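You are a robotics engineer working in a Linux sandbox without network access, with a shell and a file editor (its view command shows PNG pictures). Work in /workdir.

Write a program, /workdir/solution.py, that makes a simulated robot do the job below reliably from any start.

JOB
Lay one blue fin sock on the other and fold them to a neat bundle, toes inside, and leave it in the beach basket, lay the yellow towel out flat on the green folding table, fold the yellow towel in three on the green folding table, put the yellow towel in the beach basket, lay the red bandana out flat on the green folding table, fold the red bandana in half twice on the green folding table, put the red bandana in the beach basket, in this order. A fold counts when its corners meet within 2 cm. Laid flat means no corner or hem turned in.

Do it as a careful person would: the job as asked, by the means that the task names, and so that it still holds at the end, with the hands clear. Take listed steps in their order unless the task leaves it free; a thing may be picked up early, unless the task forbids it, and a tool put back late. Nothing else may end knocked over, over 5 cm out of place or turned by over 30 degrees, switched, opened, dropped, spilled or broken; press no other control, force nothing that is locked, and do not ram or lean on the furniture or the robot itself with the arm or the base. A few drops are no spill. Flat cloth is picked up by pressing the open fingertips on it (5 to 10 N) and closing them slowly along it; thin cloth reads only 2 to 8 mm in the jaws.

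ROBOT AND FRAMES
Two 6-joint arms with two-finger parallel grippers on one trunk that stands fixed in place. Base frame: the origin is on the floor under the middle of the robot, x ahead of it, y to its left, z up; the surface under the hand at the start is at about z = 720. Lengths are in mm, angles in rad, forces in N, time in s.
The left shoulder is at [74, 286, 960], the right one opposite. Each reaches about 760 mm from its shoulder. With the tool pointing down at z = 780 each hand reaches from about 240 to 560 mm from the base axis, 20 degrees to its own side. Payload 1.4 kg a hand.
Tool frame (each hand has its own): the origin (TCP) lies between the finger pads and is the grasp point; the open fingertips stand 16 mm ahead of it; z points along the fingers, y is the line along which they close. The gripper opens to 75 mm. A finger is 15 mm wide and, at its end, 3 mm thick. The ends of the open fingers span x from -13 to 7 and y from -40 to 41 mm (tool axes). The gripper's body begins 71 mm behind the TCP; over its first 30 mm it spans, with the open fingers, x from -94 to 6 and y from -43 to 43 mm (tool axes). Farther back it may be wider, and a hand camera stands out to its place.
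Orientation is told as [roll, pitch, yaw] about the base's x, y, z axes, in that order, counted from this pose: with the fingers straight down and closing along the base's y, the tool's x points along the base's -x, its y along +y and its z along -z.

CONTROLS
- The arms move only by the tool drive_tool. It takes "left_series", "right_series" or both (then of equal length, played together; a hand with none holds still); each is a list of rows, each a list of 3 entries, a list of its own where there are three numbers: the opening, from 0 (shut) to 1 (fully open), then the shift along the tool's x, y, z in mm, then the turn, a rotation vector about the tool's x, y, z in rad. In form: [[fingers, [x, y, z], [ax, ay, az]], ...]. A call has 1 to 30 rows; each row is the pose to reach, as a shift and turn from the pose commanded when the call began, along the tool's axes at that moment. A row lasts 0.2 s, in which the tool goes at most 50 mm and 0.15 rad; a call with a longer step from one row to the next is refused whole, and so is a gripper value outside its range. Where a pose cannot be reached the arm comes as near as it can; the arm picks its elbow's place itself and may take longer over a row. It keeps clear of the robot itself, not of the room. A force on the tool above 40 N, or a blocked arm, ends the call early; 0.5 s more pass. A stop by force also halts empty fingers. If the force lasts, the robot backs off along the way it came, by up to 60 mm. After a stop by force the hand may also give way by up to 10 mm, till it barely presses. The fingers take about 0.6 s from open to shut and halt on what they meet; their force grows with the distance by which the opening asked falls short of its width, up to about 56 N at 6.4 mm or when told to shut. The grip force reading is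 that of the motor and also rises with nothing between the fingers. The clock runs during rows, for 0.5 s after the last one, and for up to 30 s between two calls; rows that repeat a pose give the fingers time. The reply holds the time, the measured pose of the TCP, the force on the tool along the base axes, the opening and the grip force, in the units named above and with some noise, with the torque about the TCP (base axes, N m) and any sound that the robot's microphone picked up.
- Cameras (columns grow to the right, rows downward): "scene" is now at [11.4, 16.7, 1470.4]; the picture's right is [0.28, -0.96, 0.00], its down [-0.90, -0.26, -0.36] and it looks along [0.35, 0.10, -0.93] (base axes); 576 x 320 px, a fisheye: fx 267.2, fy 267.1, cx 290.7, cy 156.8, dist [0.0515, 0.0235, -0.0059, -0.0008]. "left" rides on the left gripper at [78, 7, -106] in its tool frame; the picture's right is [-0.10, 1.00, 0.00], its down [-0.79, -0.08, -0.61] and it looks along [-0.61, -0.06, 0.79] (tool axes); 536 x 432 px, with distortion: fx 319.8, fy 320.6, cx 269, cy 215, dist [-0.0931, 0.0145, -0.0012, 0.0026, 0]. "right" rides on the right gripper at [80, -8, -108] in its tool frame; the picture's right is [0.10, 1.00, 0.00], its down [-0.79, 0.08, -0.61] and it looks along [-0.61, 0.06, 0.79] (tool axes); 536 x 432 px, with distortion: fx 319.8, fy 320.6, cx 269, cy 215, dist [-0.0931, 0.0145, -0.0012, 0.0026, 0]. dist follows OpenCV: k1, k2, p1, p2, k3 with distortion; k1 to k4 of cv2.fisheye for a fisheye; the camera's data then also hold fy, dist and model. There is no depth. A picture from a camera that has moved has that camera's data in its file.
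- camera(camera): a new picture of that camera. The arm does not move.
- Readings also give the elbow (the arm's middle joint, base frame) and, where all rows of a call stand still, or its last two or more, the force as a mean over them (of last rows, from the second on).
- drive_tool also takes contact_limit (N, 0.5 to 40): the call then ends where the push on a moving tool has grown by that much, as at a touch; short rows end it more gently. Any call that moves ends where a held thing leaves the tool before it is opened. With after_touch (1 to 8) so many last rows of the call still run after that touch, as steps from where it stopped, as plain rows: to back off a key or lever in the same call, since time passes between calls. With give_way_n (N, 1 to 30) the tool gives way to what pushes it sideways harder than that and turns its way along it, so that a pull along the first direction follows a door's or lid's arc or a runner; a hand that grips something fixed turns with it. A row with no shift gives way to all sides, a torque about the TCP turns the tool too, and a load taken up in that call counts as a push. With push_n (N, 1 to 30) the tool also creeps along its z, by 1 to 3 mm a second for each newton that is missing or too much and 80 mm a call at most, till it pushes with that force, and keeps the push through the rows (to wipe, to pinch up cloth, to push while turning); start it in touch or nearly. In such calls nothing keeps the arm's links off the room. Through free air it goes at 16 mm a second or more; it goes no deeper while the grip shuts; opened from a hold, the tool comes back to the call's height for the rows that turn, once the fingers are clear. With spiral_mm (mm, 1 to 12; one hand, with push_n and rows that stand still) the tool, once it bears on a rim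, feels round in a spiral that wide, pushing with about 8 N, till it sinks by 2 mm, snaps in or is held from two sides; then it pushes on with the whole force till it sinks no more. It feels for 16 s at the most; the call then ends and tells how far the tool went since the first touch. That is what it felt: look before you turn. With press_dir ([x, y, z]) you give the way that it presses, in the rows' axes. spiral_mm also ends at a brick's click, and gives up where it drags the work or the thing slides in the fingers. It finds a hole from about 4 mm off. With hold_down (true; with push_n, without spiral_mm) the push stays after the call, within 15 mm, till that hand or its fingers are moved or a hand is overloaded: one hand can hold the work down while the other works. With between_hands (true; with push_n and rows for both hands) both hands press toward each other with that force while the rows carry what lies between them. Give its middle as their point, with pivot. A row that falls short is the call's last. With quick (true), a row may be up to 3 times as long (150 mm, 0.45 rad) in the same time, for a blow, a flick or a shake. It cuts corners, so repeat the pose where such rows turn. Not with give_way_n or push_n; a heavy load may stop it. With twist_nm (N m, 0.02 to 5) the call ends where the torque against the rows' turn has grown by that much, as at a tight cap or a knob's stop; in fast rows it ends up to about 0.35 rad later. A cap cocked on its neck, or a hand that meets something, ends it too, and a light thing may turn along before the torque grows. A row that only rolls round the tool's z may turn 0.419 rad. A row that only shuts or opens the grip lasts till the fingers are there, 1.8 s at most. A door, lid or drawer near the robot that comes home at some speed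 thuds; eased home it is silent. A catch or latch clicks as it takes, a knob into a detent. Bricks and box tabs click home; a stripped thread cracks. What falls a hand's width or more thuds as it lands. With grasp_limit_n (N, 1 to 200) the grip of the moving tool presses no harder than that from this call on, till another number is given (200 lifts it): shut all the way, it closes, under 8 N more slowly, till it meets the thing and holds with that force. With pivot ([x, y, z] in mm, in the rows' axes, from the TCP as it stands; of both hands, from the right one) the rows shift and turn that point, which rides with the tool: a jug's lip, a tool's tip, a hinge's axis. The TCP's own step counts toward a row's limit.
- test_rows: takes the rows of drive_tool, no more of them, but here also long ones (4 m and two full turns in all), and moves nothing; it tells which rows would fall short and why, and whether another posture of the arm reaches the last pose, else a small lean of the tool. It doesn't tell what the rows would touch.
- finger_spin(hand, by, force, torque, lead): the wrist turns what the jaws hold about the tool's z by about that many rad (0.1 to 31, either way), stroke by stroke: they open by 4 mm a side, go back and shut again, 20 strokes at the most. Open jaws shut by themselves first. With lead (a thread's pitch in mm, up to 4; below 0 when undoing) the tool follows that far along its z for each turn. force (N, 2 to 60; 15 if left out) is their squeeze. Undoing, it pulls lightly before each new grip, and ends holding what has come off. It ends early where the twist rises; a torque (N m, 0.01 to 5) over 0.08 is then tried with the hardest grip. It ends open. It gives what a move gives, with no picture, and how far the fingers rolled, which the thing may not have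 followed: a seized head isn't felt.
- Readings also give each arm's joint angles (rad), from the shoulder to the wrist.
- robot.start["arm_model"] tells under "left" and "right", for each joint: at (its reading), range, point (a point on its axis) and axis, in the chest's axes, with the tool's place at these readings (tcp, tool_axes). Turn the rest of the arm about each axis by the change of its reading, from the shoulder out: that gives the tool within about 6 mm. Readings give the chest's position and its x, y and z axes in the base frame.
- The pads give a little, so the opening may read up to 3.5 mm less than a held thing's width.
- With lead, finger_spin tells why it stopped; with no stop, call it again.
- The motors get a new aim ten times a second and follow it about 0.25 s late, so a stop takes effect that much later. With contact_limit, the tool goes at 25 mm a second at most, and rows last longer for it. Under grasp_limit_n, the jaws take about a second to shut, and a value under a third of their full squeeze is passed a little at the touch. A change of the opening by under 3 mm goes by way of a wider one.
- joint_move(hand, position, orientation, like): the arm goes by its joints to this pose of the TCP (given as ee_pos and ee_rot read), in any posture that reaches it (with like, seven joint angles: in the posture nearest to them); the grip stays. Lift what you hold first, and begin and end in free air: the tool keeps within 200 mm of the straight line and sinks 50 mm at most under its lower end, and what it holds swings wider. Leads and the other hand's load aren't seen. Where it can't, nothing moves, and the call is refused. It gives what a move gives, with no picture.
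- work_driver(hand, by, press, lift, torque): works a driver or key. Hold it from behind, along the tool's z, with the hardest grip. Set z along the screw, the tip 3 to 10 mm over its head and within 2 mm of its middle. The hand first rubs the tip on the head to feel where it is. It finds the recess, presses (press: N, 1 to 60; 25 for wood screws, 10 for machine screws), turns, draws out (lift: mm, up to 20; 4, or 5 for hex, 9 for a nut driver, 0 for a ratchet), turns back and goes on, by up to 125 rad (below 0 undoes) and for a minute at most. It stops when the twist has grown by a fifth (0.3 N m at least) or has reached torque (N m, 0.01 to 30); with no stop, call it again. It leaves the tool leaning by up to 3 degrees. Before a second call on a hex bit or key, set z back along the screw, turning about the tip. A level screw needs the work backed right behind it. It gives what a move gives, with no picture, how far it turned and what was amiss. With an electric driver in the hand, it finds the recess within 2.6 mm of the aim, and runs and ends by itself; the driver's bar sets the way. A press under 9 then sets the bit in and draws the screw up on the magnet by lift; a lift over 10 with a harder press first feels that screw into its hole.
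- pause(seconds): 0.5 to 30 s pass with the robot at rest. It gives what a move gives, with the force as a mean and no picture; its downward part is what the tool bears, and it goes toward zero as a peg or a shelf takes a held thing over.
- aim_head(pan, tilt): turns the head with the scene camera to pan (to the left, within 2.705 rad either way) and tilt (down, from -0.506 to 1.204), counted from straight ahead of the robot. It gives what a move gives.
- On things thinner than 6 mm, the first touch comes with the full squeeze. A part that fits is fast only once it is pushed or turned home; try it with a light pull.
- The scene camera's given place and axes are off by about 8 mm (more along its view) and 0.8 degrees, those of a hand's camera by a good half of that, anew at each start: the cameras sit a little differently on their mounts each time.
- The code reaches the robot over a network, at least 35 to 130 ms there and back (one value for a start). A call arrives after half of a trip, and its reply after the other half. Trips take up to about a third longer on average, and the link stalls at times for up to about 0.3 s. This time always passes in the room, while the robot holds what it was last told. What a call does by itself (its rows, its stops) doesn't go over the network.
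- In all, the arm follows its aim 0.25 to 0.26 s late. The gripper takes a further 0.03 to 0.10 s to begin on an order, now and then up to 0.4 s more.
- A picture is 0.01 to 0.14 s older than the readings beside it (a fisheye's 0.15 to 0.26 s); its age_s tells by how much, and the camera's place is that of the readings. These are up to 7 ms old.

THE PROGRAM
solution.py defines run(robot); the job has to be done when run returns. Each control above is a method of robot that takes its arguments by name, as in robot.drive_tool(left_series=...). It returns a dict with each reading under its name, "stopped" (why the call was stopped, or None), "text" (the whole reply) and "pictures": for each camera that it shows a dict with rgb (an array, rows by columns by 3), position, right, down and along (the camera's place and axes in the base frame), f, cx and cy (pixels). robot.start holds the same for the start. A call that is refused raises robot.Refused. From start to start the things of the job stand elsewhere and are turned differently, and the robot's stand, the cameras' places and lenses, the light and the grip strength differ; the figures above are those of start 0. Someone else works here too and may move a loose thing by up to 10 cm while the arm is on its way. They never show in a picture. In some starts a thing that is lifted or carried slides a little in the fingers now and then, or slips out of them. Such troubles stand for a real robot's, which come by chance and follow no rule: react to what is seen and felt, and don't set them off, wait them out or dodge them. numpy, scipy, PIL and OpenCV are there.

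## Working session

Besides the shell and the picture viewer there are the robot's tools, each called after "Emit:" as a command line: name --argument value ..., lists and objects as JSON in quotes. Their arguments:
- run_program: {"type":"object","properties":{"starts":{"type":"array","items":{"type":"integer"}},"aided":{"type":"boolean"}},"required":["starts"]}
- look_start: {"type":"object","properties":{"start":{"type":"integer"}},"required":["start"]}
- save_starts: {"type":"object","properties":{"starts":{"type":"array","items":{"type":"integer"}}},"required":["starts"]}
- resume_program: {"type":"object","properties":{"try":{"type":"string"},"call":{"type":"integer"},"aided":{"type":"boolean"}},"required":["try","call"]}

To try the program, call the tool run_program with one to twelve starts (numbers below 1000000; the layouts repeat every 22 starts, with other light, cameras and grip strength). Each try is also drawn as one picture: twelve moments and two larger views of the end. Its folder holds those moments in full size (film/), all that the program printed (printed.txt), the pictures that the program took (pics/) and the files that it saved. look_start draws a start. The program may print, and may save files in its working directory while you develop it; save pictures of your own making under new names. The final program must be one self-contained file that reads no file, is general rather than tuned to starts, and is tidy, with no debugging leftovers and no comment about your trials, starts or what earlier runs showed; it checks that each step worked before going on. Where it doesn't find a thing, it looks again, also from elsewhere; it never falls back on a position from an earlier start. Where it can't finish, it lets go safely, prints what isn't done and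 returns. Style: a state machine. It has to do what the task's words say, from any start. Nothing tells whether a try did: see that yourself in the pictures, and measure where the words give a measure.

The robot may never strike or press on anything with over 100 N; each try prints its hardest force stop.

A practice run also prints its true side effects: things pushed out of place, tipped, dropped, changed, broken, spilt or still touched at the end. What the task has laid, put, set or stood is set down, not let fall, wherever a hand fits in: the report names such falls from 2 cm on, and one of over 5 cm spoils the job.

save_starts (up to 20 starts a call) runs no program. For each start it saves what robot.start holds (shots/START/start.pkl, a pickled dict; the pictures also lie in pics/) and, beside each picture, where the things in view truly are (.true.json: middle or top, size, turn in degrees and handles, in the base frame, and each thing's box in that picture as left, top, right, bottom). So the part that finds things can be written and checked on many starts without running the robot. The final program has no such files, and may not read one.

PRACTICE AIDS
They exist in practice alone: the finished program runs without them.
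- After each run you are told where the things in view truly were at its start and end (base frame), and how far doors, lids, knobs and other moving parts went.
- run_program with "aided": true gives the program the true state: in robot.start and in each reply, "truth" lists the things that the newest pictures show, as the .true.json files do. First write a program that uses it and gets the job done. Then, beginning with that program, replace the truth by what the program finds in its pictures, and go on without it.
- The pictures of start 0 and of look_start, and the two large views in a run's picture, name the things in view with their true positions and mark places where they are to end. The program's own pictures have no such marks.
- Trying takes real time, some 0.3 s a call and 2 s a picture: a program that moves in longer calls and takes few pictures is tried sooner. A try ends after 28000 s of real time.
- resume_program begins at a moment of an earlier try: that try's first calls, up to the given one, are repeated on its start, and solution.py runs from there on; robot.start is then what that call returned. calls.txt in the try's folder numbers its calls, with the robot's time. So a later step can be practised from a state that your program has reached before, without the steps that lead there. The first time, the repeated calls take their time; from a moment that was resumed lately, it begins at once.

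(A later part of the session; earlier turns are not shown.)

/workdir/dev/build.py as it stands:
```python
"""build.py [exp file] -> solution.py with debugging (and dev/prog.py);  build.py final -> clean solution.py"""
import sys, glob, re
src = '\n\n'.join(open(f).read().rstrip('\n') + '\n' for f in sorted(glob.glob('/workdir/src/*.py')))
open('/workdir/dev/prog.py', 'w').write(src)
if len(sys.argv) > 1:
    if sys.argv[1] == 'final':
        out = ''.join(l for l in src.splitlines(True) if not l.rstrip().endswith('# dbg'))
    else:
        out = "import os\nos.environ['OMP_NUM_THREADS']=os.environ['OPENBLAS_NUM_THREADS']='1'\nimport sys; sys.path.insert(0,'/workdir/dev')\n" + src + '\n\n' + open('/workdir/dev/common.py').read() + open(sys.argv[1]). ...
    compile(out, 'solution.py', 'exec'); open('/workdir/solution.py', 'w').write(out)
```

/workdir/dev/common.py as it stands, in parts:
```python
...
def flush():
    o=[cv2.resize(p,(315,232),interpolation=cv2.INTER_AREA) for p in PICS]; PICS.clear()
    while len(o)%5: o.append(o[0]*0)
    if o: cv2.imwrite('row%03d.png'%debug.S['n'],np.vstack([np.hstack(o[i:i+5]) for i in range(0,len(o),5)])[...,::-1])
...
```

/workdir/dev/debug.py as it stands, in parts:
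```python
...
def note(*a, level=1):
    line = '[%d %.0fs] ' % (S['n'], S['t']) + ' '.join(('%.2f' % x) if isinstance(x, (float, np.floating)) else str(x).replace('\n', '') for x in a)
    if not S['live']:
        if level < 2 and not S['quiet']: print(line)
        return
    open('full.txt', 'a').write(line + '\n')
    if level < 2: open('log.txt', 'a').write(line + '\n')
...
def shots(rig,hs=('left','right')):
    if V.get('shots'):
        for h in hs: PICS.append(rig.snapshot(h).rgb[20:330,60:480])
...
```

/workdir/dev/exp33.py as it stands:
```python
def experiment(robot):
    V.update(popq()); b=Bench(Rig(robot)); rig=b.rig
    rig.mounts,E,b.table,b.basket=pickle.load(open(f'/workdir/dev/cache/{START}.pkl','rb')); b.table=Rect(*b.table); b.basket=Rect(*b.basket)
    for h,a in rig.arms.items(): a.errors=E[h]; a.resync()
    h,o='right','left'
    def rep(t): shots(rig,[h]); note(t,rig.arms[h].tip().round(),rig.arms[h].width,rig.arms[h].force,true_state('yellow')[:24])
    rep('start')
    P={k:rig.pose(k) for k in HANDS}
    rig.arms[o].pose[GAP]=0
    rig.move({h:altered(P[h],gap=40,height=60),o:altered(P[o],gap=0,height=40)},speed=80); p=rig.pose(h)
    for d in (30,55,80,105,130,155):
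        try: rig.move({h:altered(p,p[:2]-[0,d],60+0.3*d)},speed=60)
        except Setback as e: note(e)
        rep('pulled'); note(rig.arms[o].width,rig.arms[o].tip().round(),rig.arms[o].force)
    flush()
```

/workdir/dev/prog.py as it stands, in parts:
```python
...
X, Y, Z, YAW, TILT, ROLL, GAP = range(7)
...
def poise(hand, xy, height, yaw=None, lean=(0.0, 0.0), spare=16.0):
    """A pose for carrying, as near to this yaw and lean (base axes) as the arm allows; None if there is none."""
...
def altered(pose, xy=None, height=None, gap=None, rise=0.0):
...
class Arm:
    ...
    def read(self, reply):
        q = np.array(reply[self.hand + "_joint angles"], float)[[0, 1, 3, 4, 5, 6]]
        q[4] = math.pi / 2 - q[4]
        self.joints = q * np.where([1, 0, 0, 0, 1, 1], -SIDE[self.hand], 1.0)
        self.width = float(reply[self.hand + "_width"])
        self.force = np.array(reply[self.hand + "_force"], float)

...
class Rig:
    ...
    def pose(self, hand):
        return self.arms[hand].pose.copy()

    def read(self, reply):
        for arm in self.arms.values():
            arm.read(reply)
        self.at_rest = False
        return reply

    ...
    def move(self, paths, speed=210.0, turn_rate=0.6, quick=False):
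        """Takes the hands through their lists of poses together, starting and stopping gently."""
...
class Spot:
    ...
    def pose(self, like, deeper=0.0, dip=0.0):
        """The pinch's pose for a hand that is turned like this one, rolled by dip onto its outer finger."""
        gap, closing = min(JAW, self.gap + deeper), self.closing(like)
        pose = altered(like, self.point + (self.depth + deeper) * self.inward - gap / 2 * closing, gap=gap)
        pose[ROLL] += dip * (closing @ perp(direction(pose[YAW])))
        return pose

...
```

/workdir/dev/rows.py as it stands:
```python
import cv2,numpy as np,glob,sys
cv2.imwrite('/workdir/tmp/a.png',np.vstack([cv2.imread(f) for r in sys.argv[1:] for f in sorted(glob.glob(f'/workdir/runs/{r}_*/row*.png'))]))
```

View /workdir/tmp/a.png

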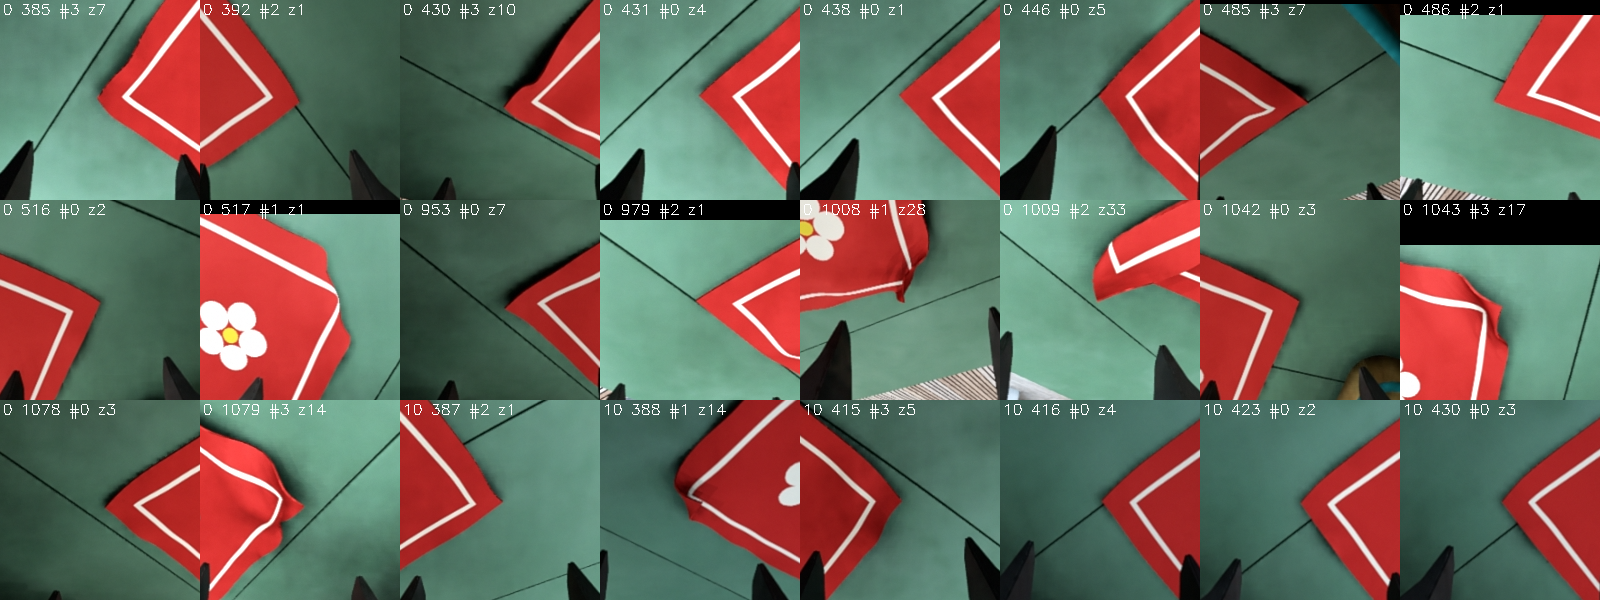

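```bash
cd /workdir && python3 - <<'E'
s=open('dev/exp33.py').read(); i=s.index("    rig.arms[o].pose[GAP]=0")
open('dev/exp33.py','w').write(s[:i]+'''    rig.arms[o].pose[GAP]=0
    def go(y,yaw,lean,z=200,zo=200):
        a=altered(poise(h,(400,-y),z,yaw,(0,lean)),gap=60); c=poise(o,(400,y),zo,-1.5,(0,-0.3))
        try: rig.move({h:a,o:c},speed=120)
        except Setback as e: note(e)
    go(110,1.57,0.5); shots(rig)
    for yaw,lean,z,zo in ((0.0,0,200,200),(0.8,0.5,200,200),(1.57,0.9,280,160),(2.3,0.3,200,200),(1.57,0,120,280)):
        go(100,yaw,lean,z,zo); shots(rig,[o]); go(185-0.1*abs(z-zo),yaw,lean,z,zo); rep(('pull',yaw,lean)); go(100,yaw,lean,z,zo)
    flush()
''')
E
python3 dev/build.py dev/exp33.py
```

```text
(no output)
```

Emit:
resume_program --try "082_start16" --call 175 --aided true

```text
start 16: the program ran to its end; ended at 359 s after 41 calls; force stops 0; side effects: beach towel is still touched; picture: runs/085_start16/film.png
truly, at the start (base frame, mm): beach basket top [523.0, 425.0, 724.0], turned 95.0 degrees; blue fin sock middle [570.0, -76.0, 723.0], its own corners (two of the hem, then the upper outer ends) [[721.0, -184.0, 726.0], [607.0, -1.0, 722.0], [384.0, -17.0, 723.0], [394.0, -92.0, 726.0]], the middle of its top edge [591.0, -97.0, 722.0], 100% lying open; blue fin sock middle [575.0, 100.0, 723.0], its own corners (two of the hem, then the upper outer ends) [[696.0, -41.0, 726.0], [630.0, 165.0, 722.0], [409.0, 203.0, 723.0], [401.0, 128.0, 726.0]], the middle of its top edge [591.0, 75.0, 722.0], 100% lying open; yellow towel middle [624.0, -412.0, 742.0], its own corners [[681.0, -444.0, 723.0], [612.0, -543.0, 723.0], [543.0, -489.0, 732.0], [724.0, -288.0, 759.0]], 26% lying open; green folding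 table top [450.0, -10.0, 720.0], turned 90.0 degrees; red bandana middle [321.0, -359.0, 754.0], its own corners [[296.0, -369.0, 721.0], [382.0, -233.0, 721.0], [262.0, -358.0, 721.0], [283.0, -501.0, 721.0]], 15% lying open
truly, at the end (base frame, mm): beach basket top [524.0, 426.0, 724.0], turned 95.0 degrees; blue fin sock middle [652.0, 499.0, 738.0], its own corners (two of the hem, then the upper outer ends) [[702.0, 497.0, 725.0], [627.0, 516.0, 739.0], [615.0, 483.0, 729.0], [666.0, 470.0, 726.0]], the middle of its top edge [702.0, 491.0, 750.0], 33% lying open; blue fin sock middle [661.0, 498.0, 766.0], its own corners (two of the hem, then the upper outer ends) [[686.0, 465.0, 725.0], [667.0, 542.0, 751.0], [617.0, 503.0, 747.0], [651.0, 464.0, 750.0]], the middle of its top edge [675.0, 486.0, 786.0], 31% lying open; yellow towel middle [379.0, 28.0, 820.0], its own corners [[458.0, -62.0, 743.0], [348.0, 134.0, 859.0], [237.0, 149.0, 723.0], [337.0, -126.0, 723.0]], 30% lying open; green folding table top [450.0, -10.0, 720.0], turned 90.0 degrees; red bandana middle [360.0, -454.0, 749.0], its own corners [[375.0, -507.0, 721.0], [332.0, -345.0, 721.0], [290.0, -458.0, 733.0], [321.0, -586.0, 723.0]], 15% lying open; beach basket middle [524.0, 426.0, 740.0], turned 95.0 degrees
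```

```bash
cd /workdir; dev/ev 085 16 . ; python3 dev/rows.py 085
```

```text
[2] start [267 -125 748] 6.60 [0.2 0.7 -0.3] T open 0.37 top 42 sides
[12] pull 0.0 0 [398 -134 917] 61.30 [-0.1 10.8 0.4] T open 0.38 top 222 side
[19] pull 0.8 0.5 [401 -145 922] 60.90 [1.6 11.6 -1.3] T open 0.36 top 230 side
[26] pull 1.57 0.9 [400 -144 992] 60.20 [1.4 13.4 -6.6] T open 0.27 top 285 side
[33] pull 2.3 0.3 [406 -126 928] 59.70 [1.6 12.5 1.2] T open 0.31 top 216 side
[40] pull 1.57 0 [420 -107 852] 60.30 [0.2 9.9 6.1] T open 0.33 top 275 side
[41] real 160.80
```

```bash
cd /workdir && wc -l src/*.py && cat src/g_cloth.py
```

```text
   251 src/a_geometry.py
   251 src/b_vision.py
   243 src/c_rig.py
    98 src/d_calib.py
   239 src/e_plan.py
   388 src/f_bench.py
   156 src/g_cloth.py
    65 src/h_socks.py
   510 src/i_spread.py
   141 src/j_socks.py
   284 src/k_fold.py
    62 src/l_job.py
  2688 total
# ---------------------------------------------------------------- towel and bandana: seeing

class Crease:
    """One fold of a cloth.

    It runs turned by so much from the fold before, and is made toward this heading, the cloth's middle lying at x.
    The cloth lies in so many layers before, and has this size along and across afterward.
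    """

    def __init__(self, turn, toward, x, layers, size):
        self.turn, self.toward, self.x, self.layers, self.size = turn, toward, x, layers, size


class Fabric:
    """A kind of cloth: its colour, thickness and size, how deep a pinch must go at a corner, and its folds."""

    def __init__(self, name, colour, thickness, sides, bite, creases=()):
        self.name, self.colour, self.thickness, self.sides, self.bite = name, colour, thickness, sides, bite
        self.creases = creases


SOCKS = Fabric("sock", "blue", 5.0, (85.0, 390.0), 40.0)
TOWEL = Fabric("towel", "yellow", 5.0, (295.0, 497.0), 38.0, (Crease(math.pi, math.pi, 490.0, 1, (170.0, 300.0)),))
BANDANA = Fabric("bandana", "red", 2.0, (416.0, 416.0), 33.0,
                 (Crease(0.0, 0.0, 478.0, 1, (210.0, 418.0)), Crease(math.pi / 2, math.pi, 430.0, 2, (210.0, 210.0))))


class Quad:
    """A flat or folded cloth as a four-sided shape, told along that one of its axes which lies nearest to a hint.

    Its corners run counter-clockwise from the back right one, and are fitted to the straight sides that meet there.
    """

    def __init__(self, patch, hint, bite=0.0):
        box = Rect.around(patch.outline)
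        self.patch, self.way = patch, max([*box.axes, *-box.axes], key=lambda axis: axis @ hint)
        points = np.roll(box.corners(), -np.argmin(box.corners() @ (self.way + perp(self.way))), 0)
        self.corners = [HemCorner(points[i], unit([points[i - 1] - points[i], points[i - 3] - points[i]]), bite) for i in range(4)]
        for corner in self.corners:
            point = corner.sighted([patch])
            corner.point = (corner.point if point is None else point) + 4 * corner.inward
        self.points = np.array([corner.point for corner in self.corners])
        self.sides = dist(self.points, np.roll(self.points, -1, 0))

    def excess(self, size):
        """By how much each side is longer than in a rectangle of this size, along and across."""
        return self.sides - np.tile(size, 2)

    def matches(self, size):
        """Whether the shape is what a neat fold to this size leaves."""
        excess = self.excess(size)
        return (excess.min() > -22 and excess[::2].max() < 13 and excess[1::2].max() < 18
                and self.nicks().max() < 24 and self.dent() < 19)

    def nicks(self):
        """How far the cloth stays back from each corner."""
        return np.array([((self.patch.outline - corner.point) @ corner.inward).min() for corner in self.corners])

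    def dent(self):
        """How far the sides sink in between the corners."""
        ring = self.patch.outline[self.patch.real & (dist(self.patch.outline[:, None], self.points).min(1) > 45)]
        inward = perp(unit(np.roll(self.points, -1, 0) - self.points))
        return ((ring[:, None] - self.points) * inward).sum(-1).min(1).max(initial=0.0)


class Hold:
    """A place on a cloth's outline to pick it up by, and how much it is worth: most at a corner of its own."""

    def __init__(self, index, spot, worth):
        self.index, self.spot, self.point, self.worth = index, spot, spot.point, worth


class Sheet:
    """A cloth as it lies: which parts of its outline are its own hems and corners rather than folds."""

    def __init__(self, patch, fabric):
        self.patch, self.fabric = patch, fabric
        image = patch.chart.image
        self.pale = image.min(-1) / (image.max(-1) + 0.05)
        hems = self.beside_border() if fabric is BANDANA else self.square_to_stripes()
        self.hems = ndimage.uniform_filter1d(hems, 7, mode="wrap")
        self.tree = cKDTree(patch.outline)
        self.corners = [(corner, self.freedom(corner)) for corner in patch.corners()]

    def inside(self, layer, depths):
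        """A layer's values at these depths inside each point of the outline."""
        patch = self.patch
        normals = unit(ndimage.gaussian_filter1d(patch.normals, 3, axis=0, mode="wrap"))
        cells = patch.chart.cells(patch.outline[:, None] - normals[:, None] * np.asarray(depths)[:, None])
        return ndimage.map_coordinates(layer, [cells[..., 1], cells[..., 0]], order=1)

    def beside_border(self):
        pale = self.inside(self.pale, np.arange(5.0, 33.0))
        ridge = (pale[:, 7:-7] - np.maximum(pale[:, :-14], pale[:, 14:])).max(1)
        return np.clip((ndimage.uniform_filter1d(ridge, 7, mode="wrap") - 0.05) / 0.1, 0, 1)

    def square_to_stripes(self):
        patch, step = self.patch, self.patch.chart.step
        rows, cols = np.gradient(cv2.GaussianBlur(self.pale, (0, 0), 2 / step), step)
        slope = (cols + 1j * rows) * shrunk(patch.mask, 9 / step)
        grain = slope**4 / (abs(slope)**2 + 1e-9)
        real, imag, power = (self.inside(cv2.GaussianBlur(np.float32(layer), (0, 0), 22 / step), [25.0])[:, 0]
                             for layer in (grain.real, grain.imag, abs(grain)))
        normals = unit(ndimage.gaussian_filter1d(patch.normals, 4, axis=0, mode="wrap")) @ [1, 1j]
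        agreement = ((real + 1j * imag) / normals**4).real / (power + 1e-5)
        return np.clip((agreement - 0.35) / 0.4, 0, 1)

    def freedom(self, corner):
        """How sure it is that this is one of the cloth's own corners, lying free."""
        index = self.tree.query(corner.point)[1]
        legs = [self.hems[(index + way * np.arange(10, 26)) % len(self.hems)].mean() for way in (1, -1)]
        return float(corner.squareness()**0.4 * (0.1 + 0.9 * min(legs))**0.7 * (0.2 + 0.8 * max(legs)))

    def holds(self):
        patch, bite = self.patch, self.fabric.bite
        found = [Hold(self.tree.query(corner.point)[1], Spot(corner.point, corner.inward, bite, pointed=True), 0.2 + freedom)
                 for corner, freedom in self.corners]
        bend = (np.roll(patch.normals, 8, 0) * np.roll(patch.normals, -8, 0)).sum(1)
        for i in range(0, len(patch.outline), 8):
            if patch.real[i] and bend[i] > 0.75 and all(dist(c.point, patch.outline[i]) > 30 for c, _ in self.corners):
                inward = -patch.normals.take(range(i - 5, i + 6), 0, mode="wrap").mean(0)
                found.append(Hold(i, Spot(patch.outline[i], inward, bite - 3), 0.1 + 0.35 * self.hems[i]))
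        return found

    def hem_between(self, first, second):
        """How sure it is that one and the same hem runs between two places of the outline."""
        ring, count = self.patch.outline, len(self.hems)
        if (second - first) % count > count / 2:
            first, second = second, first
        run = np.arange(first, first + (second - first) % count + 1) % count
        detour = len(run) * Patch.SPACING / dist(ring[first], ring[second])
        return self.hems[run[8:-8]].mean()**2 * np.clip((1.16 - detour) / 0.1, 0, 1)

    def openness(self):
        return self.patch.area / math.prod(self.fabric.sides)

    def promise(self, a, b):
        """How open the cloth is likely to hang from these two holds."""
        span, short, long = dist(a.point, b.point), *self.fabric.sides
        if span < 170:
            return 0.0
        hem = self.hem_between(a.index, b.index)
        reach = np.clip((span / short - 0.35) / 0.5, 0, 1) * min(span / long, 1.0)**(0.7 * (1 - hem))
        return a.worth * b.worth * reach * (0.5 if span > 1.06 * long else 0.7 + 2.5 * hem)

    def quad(self):
        """The cloth's shape, told along its longer axis and away from the robot."""
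        box = Rect.around(self.patch.outline)
        axis = box.axes[int(box.size[1] > box.size[0] + 80)]
        return Quad(self.patch, axis * math.copysign(1.0, axis[0]), self.fabric.bite)

    def flaws(self):
        """By how many mm the cloth's sides, and its corners, fail to lie as in a full rectangle."""
        quad = self.quad()
        note("FLAT", quad.excess(self.fabric.sides[::-1]).round(), quad.nicks().round(), quad.dent(), true_state(self.fabric.colour, quad.points))  # dbg
        return max(abs(quad.excess(self.fabric.sides[::-1])).max() - 14, quad.dent() - 11), quad.nicks().max() - 11
```

```bash
cd /workdir && cat src/k_fold.py
```

```text
# ---------------------------------------------------------------- folding towel and bandana

# The way of a hand through a fold: share of the stroke, of the arc's height, of the hand's turn and of its extra tilt.
FLIP = ((0.04, 0.17, 0.0, 0.3), (0.14, 0.57, 0.05, 0.8), (0.3, 1.0, 0.3, 1.0), (0.45, 1.0, 0.55, 1.0),
        (0.6, 1.0, 0.8, 1.0), (0.8, 0.62, 1.0, 0.7), (0.93, 0.2, 1.0, 0.3), (1.0, 0.0, 1.0, 0.0))
FLIP_TILT = 0.5
# The way of a hand that draws a folded cloth up to the basket and across it: aside from its middle, height and lean.
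DRAW_UP = ((-275, 22, 0.0), (-212, 97, 0.4))
DRAW_IN = ((-120, 97, 0.4), (40, 85, 0.4), (133, 62, 0.4), (120, 46, 0.35), (105, 22, 0.3))


class Fold:
    """A fold in half: a cloth's two back corners are turned over onto the two front ones."""

    def __init__(self, quad, level):
        self.level, self.targets, self.front = level, {}, quad.corners[1:3]
        for held, other in (quad.corners[:2], quad.corners[:1:-1]):
            along, back = sorted(other.sides, key=lambda side: abs(side @ quad.way))
            self.targets[held] = other.point, along, -back

    def path(self, grips, starts, bites):
        """The path on which the hands, holding so far inside their corners, turn them over onto the targets."""
        steps = [{} for _ in FLIP]
        for hand, grip in grips.items():
            start, (point, along, way) = starts[hand], self.targets[grip.spot]
            across, back = sorted(grip.spot.sides, key=lambda side: side @ way)
            end = point + (bites[hand] @ across) * along - (bites[hand] @ back - 4) * way
            turn = wrap(heading(way) + heading(back) - heading(grip.spot.inward) - heading(grip.spot.closing(start)))
            arc = min(103.0, 0.45 * dist(end, start[:2]))
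            for wishes, (gone, up, swung, nod) in zip(steps, FLIP):
                yaw = start[YAW] + swung * turn
                wishes[hand] = (start[:2] + gone * (end - start[:2]) + 8 * math.sin(math.pi * swung) * along,
                                max(self.level + 7 + up * arc, (1 - 2 * gone) * (start[Z] - TABLE_Z)), yaw,
                                (start[TILT] + 0.4 * nod) * direction(yaw))
        return clear_path(steps, starts), steps

    def plan(self):
        """The least strained grips, each hand leaning toward the other, and their strain; no grips if none will do."""
        pairs, best = [], (math.inf, None)
        for spots in itertools.permutations(self.targets):
            pairs += itertools.product(*([Grip(hand, spot, pose, cost - 0.5 * abs(pose[TILT]) + abs(pose[TILT] - FLIP_TILT))
                                          for cost, pose in spot.options(hand, (FLIP_TILT,))
                                          if direction(pose[YAW]) @ self.targets[spot][1] > 0]
                                         for hand, spot in zip(HANDS, spots)))
        for pair in sorted(pairs, key=lambda pair: pair[0].cost + pair[1].cost)[:5]:
            grips = dict(zip(HANDS, pair))
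            try:
                path, steps = self.path(grips, {hand: grip.pose for hand, grip in grips.items()},
                                        {hand: grip.spot.depth * grip.spot.inward for hand, grip in grips.items()})
            except Setback:
                continue
            strain = max(max(abs(pose[YAW] - wishes[hand][2]), 0.6 * dist(lean_of(pose), wishes[hand][3]))
                         for hand in HANDS for pose, wishes in zip(path[hand], steps))
            if strain < best[0] - 0.1 and balls_gap(pair[0].balls, pair[1].balls).min() > ARMS_APART:
                best = strain, grips
        return best

    def make(self, handler, grips):
        rig = handler.rig
        bites = handler.take(grips, 1.0, self.level > handler.fabric.thickness)
        rig.move(self.path(grips, {hand: rig.pose(hand) for hand in HANDS}, bites)[0], 130, 0.8)
        note("arrived", [(rig.arms[h].width, (rig.arms[h].tip() - rig.pose(h)[:3]).round(), rig.pose(h)[3:6]) for h in HANDS], level=2)  # dbg
        handler.check_held(HANDS)
        shots(rig)  # dbg
        handler.bench.smooth_out({hand: unit(self.targets[grip.spot][2] - self.targets[grip.spot][1]) for hand, grip in grips.items()})
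        shots(rig); note("FOLDED", true_local("red", self.front[0].point, self.targets[grips["left"].spot][2]))  # dbg
        for corner in self.front:
            handler.flatten(corner, 2 * self.level)
            shots(rig, [min(HANDS, key=lambda h: dist(rig.pose(h)[:2], corner.point))])  # dbg


class Pleat:
    """A fold in three: the cloth is lifted a third of the way from its back hem, and that line is laid on the front hem."""

    RIDGE = 8.0

    def __init__(self, quad, level):
        self.level, self.way, self.targets = 3 * level, quad.way, {}
        for back, front in (quad.corners[:2], quad.corners[:1:-1]):
            across = min(back.sides, key=lambda side: abs(side @ quad.way))
            self.targets[Flank(back.point + 0.34 * (front.point - back.point), quad.way, across)] = front

    def landing(self, spot, corner):
        return corner.point + (spot.INSET - 5) * spot.across - self.RIDGE * self.way

    def path(self, grips, starts):
        """The path on which the hands carry the line to a little before the hem."""
        steps = [{} for _ in FLIP]
        for hand, grip in grips.items():
            start, end = starts[hand], self.landing(grip.spot, self.targets[grip.spot]) - 15 * self.way
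            for wishes, (gone, up, swung, _) in zip(steps, FLIP):
                yaw = start[YAW] + swung * wrap(heading(grip.spot.across) - start[YAW])
                wishes[hand] = (start[:2] + gone * (end - start[:2]), self.level + 8 + 98 * up, yaw, FLIP_TILT * direction(yaw))
        return clear_path(steps, starts)

    def plan(self):
        """The least strained grips and their strain; no grips if none will do."""
        grips, strain = {}, 0.0
        for hand, (spot, corner) in zip(HANDS, sorted(self.targets.items(), key=lambda target: -target[0].point[1])):
            yaw = heading(spot.across)
            poses = [pose for _, pose in spot.options(hand, (FLIP_TILT,)) if abs(wrap(pose[YAW] - yaw)) < 1]
            end = poise(hand, self.landing(spot, corner), self.level, yaw, FLIP_TILT * spot.across)
            if not poses or end is None:
                return math.inf, None
            grips[hand] = Grip(hand, spot, poses[0], 0.0)
            strain = max(strain, abs(wrap(poses[0][YAW] - yaw)), 2 * dist(lean_of(end), FLIP_TILT * spot.across))
        return strain, grips

    def make(self, handler, grips):
        rig = handler.rig
        handler.take(grips, 1.0)
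        rig.move(self.path(grips, {hand: rig.pose(hand) for hand in HANDS}), 130, 0.8)
        ends = {}
        for hand, grip in grips.items():
            pose, corner = rig.pose(hand), handler.closer(hand, self.targets[grip.spot])
            place = self.landing(grip.spot, corner) + pose[:2] - rig.arms[hand].tip()[:2]
            ends[hand] = place, self.level, pose[YAW], lean_of(pose)
        handler.both([ends], speed=80)
        handler.check_held(HANDS)
        shots(rig)  # dbg
        handler.bench.smooth_out({hand: self.way for hand in HANDS}, sweep=15)


class Folder(SheetHandler):
    """Folds the towel or the bandana and puts it away."""

    def __init__(self, bench, fabric, manner, lane, lining):
        """The manner is Fold or Pleat. The cloth is drawn into the basket so far ahead of its middle, onto a lining so thick."""
        super().__init__(bench, fabric)
        self.manner, self.lane, self.lining = manner, lane, lining
        self.just_tried, self.carried_off, self.set_down = False, False, False

    def lead(self, quad):
        """The spot by which the folded cloth is drawn."""
        raise NotImplementedError

    def take_lead(self, grip):
        """Pinches that spot, and tells whether all layers are held."""
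        raise NotImplementedError

    def size_before(self, index):
        """The cloth's size along and across the way of this fold, before it is made."""
        return (self.fabric.creases[index - 1].size if index else self.fabric.sides)[::-1]

    def fold(self, index):
        """Slides the cloth to where the hands can make this fold, makes it, or finds it made."""
        crease, sheet, bench = self.fabric.creases[index], self.look(), self.bench
        patch, way = sheet.patch, turned(self.way, -SIDE[bench.basket_hand] * crease.turn)
        quads = [Quad(patch, hint, self.fabric.bite + 10 * (crease.layers - 1)) for hint in (way, perp(way))]
        quad = quads[0]; note("QUAD", index, patch.centre.round(), heading(quad.way), quad.sides.round(), quad.nicks().round(), quad.dent(), true_local(self.fabric.colour, quad.points[1], quad.way))  # dbg
        if quads[0].matches(crease.size):
            self.way, self.slides, self.just_tried = quads[0].way, 0, False
            return DONE
        quad = next((quad for quad in quads if abs(quad.excess(self.size_before(index))).max() < 28), None)
        turn = quad and wrap(crease.toward - heading(quad.way))
        if quad is None or index == 0 and abs(turn) < 0.3 and max(np.subtract(sheet.flaws(), (WARP_LEEWAY, self.leeway))) > 2:
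            self.remember([], diagonal=False)
            self.just_tried = False
            return UNDONE
        fold = self.manner(quad, crease.layers * self.fabric.thickness + crease.layers - 1)
        goal = np.array([min(crease.x, 465) if abs(turn) > 0.6 else crease.x, bench.midway(quad.sides[1] / 2 + 33)])
        strain, grips = fold.plan() if abs(turn) < 0.3 and not self.just_tried else (math.inf, None)
        self.just_tried = strain < (1.0 if abs(turn) < 0.1 and dist(goal, patch.centre) < 25 else 0.6)
        if self.just_tried:
            note("fold", index, strain)  # dbg
            fold.make(self, grips)
            self.way = turned(quad.way, SIDE[bench.basket_hand] * crease.turn)
        else:
            self.slide(patch, goal + 10 * unit(goal - patch.centre), turn)
        return AGAIN

    def fetch_back(self, patch):
        """Takes the cloth out of the basket and lays it on the table."""
        bench = self.bench
        inner = patch.chart.grid[patch.chart.depth(patch.mask) > 25]
        grip = one_hand_grip(Bulk(inner[np.argmax(bench.basket.inside(inner))], (1, 0), math.pi, gap=50.0), [bench.basket_hand])
        if grip is None:
            raise Setback(f"the {self.fabric.name} lies out of reach")
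        self.shift_heap(grip, np.array([520.0, bench.middle]), np.array([380.0, bench.middle]), self.lining + 12)

    def stow(self):
        """Lays the folded cloth in the basket, or finds it lying there; takes it out again if it fell in or came undone."""
        bench, size = self.bench, self.fabric.creases[-1].size
        patches = bench.look_into_basket(self.fabric.colour, self.lane) if self.carried_off else []
        share = (bench.basket.inside(patches[0].cells()) > -15).mean() if patches else 0.0
        if patches: show("in" + self.fabric.name, patches[0].chart, [bench.basket.corners(), patches[0].outline], [], self.fabric.colour); note("IN", share, patches[0].area / math.prod(size), Quad(patches[0], direction(0)).sides.round(), true_local(self.fabric.colour, bench.basket.centre, bench.basket.axes[0]))  # dbg
        if self.set_down and share > 0.85 and 0.7 < patches[0].area / math.prod(size) < 1.45:
            return DONE
        if share > 0.5:
            self.fetch_back(patches[0])
        self.carried_off = self.set_down = False
        quad = Quad(self.look().patch, self.way, 45.0)
        if abs(quad.excess(size)).max() > 35:
            self.remember([], diagonal=False)
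            return UNDONE
        note("READY", quad.patch.centre, heading(quad.way), quad.sides.round(), true_local(self.fabric.colour, quad.points[1], quad.way))  # dbg
        if not self.line_up(quad.patch, self.lead(quad)):
            self.draw_in(self.lead(quad))
        return AGAIN

    def line_up(self, patch, lead):
        """Slides the cloth before its lane, with the lead toward the basket; tells whether that was needed and possible."""
        bench = self.bench
        entry, bearing = bench.by_basket(self.lane, -100), heading(-lead.inward)
        goal = np.array([np.clip(entry[0], bench.near + self.fabric.creases[-1].size[0] - 55, 520), bench.midway(215)])
        turn = wrap(heading(entry - goal) - bearing)
        if abs(turn) < 0.22 and abs(wrap(heading(entry - patch.centre) - heading(entry - goal))) < 0.15 or self.slides > (abs(turn) > 0.4):
            return False
        self.slides += 1
        if not self.plan_slide(patch, self.course(patch, (goal + patch.centre) / 2, 0.55 * OVERTURN * turn))[1]:
            return False
        self.slide(patch, goal + 15 * unit(goal - patch.centre), turn)
        return True

    def draw_in(self, lead):
        """Pinches the lead and draws the cloth over the rim, since it would fall open if it hung."""
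        bench, rig, hand = self.bench, self.rig, self.bench.basket_hand
        square = wrap(bench.basket.angle - SIDE[hand] * math.pi / 2 - heading(lead.inward))
        end_bearing = outward(hand, bench.by_basket(self.lane, DRAW_IN[-1][0])) - square
        if not self.take_lead(self.handiest([Grip(hand, lead, pose, cost + max(0.0, abs(pose[YAW] - end_bearing) - 1.5))
                                             for cost, pose in lead.options(hand)])):
            return
        held = rig.pose(hand)
        self.carried_off = True

        def poses(marks, lining=0.0):
            return [bench.over_rim(hand, poise(hand, bench.by_basket(self.lane, aside - lining), min(height + lining, 97),
                                               held[YAW] + square, (0.0, SIDE[hand] * lean))) for aside, height, lean in marks]

        start = (held[:2] - bench.basket.centre) @ bench.basket.axes[1] * SIDE[hand]
        approach = [mark for mark in DRAW_UP if mark[0] > start + 30]
        rig.move({hand: [altered(held, height=max(held[Z] - TABLE_Z, 22 if approach else 80))] + poses(approach)}, speed=100)
        self.check_held([hand])
        bench.track_basket()
        note("stow", square, held[:4], [p[[0, 1, 2, 3]].round(1) for p in poses(DRAW_IN)[-3:]], lean_of(poses(DRAW_IN)[-1]))  # dbg
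        rig.move({hand: poses(DRAW_IN, self.lining)}, speed=100)
        self.check_held([hand])
        shots(rig, [hand]); note("DRAWN", true_local(self.fabric.colour, bench.basket.centre, bench.basket.axes[0]))  # dbg
        across = perp(direction(rig.pose(hand)[YAW]))
        bench.smooth_out({hand: across * np.sign(across[1] * SIDE[hand])}, sweep=0)
        self.set_down = True


class TowelHandler(Folder):
    """The folded towel is drawn by the middle of one end."""

    ALL_LAYERS = (5.7, 11.9)

    def __init__(self, bench):
        super().__init__(bench, TOWEL, Pleat, -75.0, 0.0)
        self.regrips = 0

    def lead(self, quad):
        first, second = min(quad.points.reshape(2, 2, 2), key=lambda end: dist(end.mean(0), self.bench.basket.centre))
        return Spot((first + second) / 2, perp(second - first), 45.0, 0.1, gap=60.0 + 4 * self.regrips)

    def take_lead(self, grip):
        rig, hand = self.rig, grip.hand
        self.take({hand: grip}, 1.0, dip=0.16 + 0.04 * self.regrips)
        held = rig.pose(hand)
        w0 = rig.arms[hand].width  # dbg
        rig.move({hand: altered(held, held[:2] + 10 * grip.spot.inward, HOVER)}, speed=110)
        chart = self.bench.close_look(hand, grip.spot.point); L = [chart.at(chart.mask("green"), grip.spot.point + d * grip.spot.inward + np.arange(-50, 51)[:, None] * perp(grip.spot.inward)).mean() for d in (5, 12, 20, 28, 36)]; note("LAYERS", w0, rig.arms[hand].width, L, [p.round() for p in own("yellow") - rig.arms[hand].tip() if dist(p, 0) < 200]); show("layers", chart, [], [grip.spot.point], "yellow")  # dbg
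        if self.ALL_LAYERS[0] < rig.arms[hand].width < self.ALL_LAYERS[1] or self.regrips == 2:
            self.regrips = 0
            return True
        self.regrips += 1
        rig.move({hand: held}, speed=110)
        self.bench.smooth_out({hand: -grip.spot.inward}, sweep=30)
        return False


class BandanaHandler(Folder):
    """The folded bandana is drawn by the corner where its creases meet."""

    def __init__(self, bench):
        super().__init__(bench, BANDANA, Fold, -40.0, 15.0)

    def lead(self, quad):
        return quad.corners[0 if self.bench.basket_hand == "left" else 3]

    def take_lead(self, grip):
        self.take({grip.hand: grip}, 0.5, dip=0.04)
        return True
```

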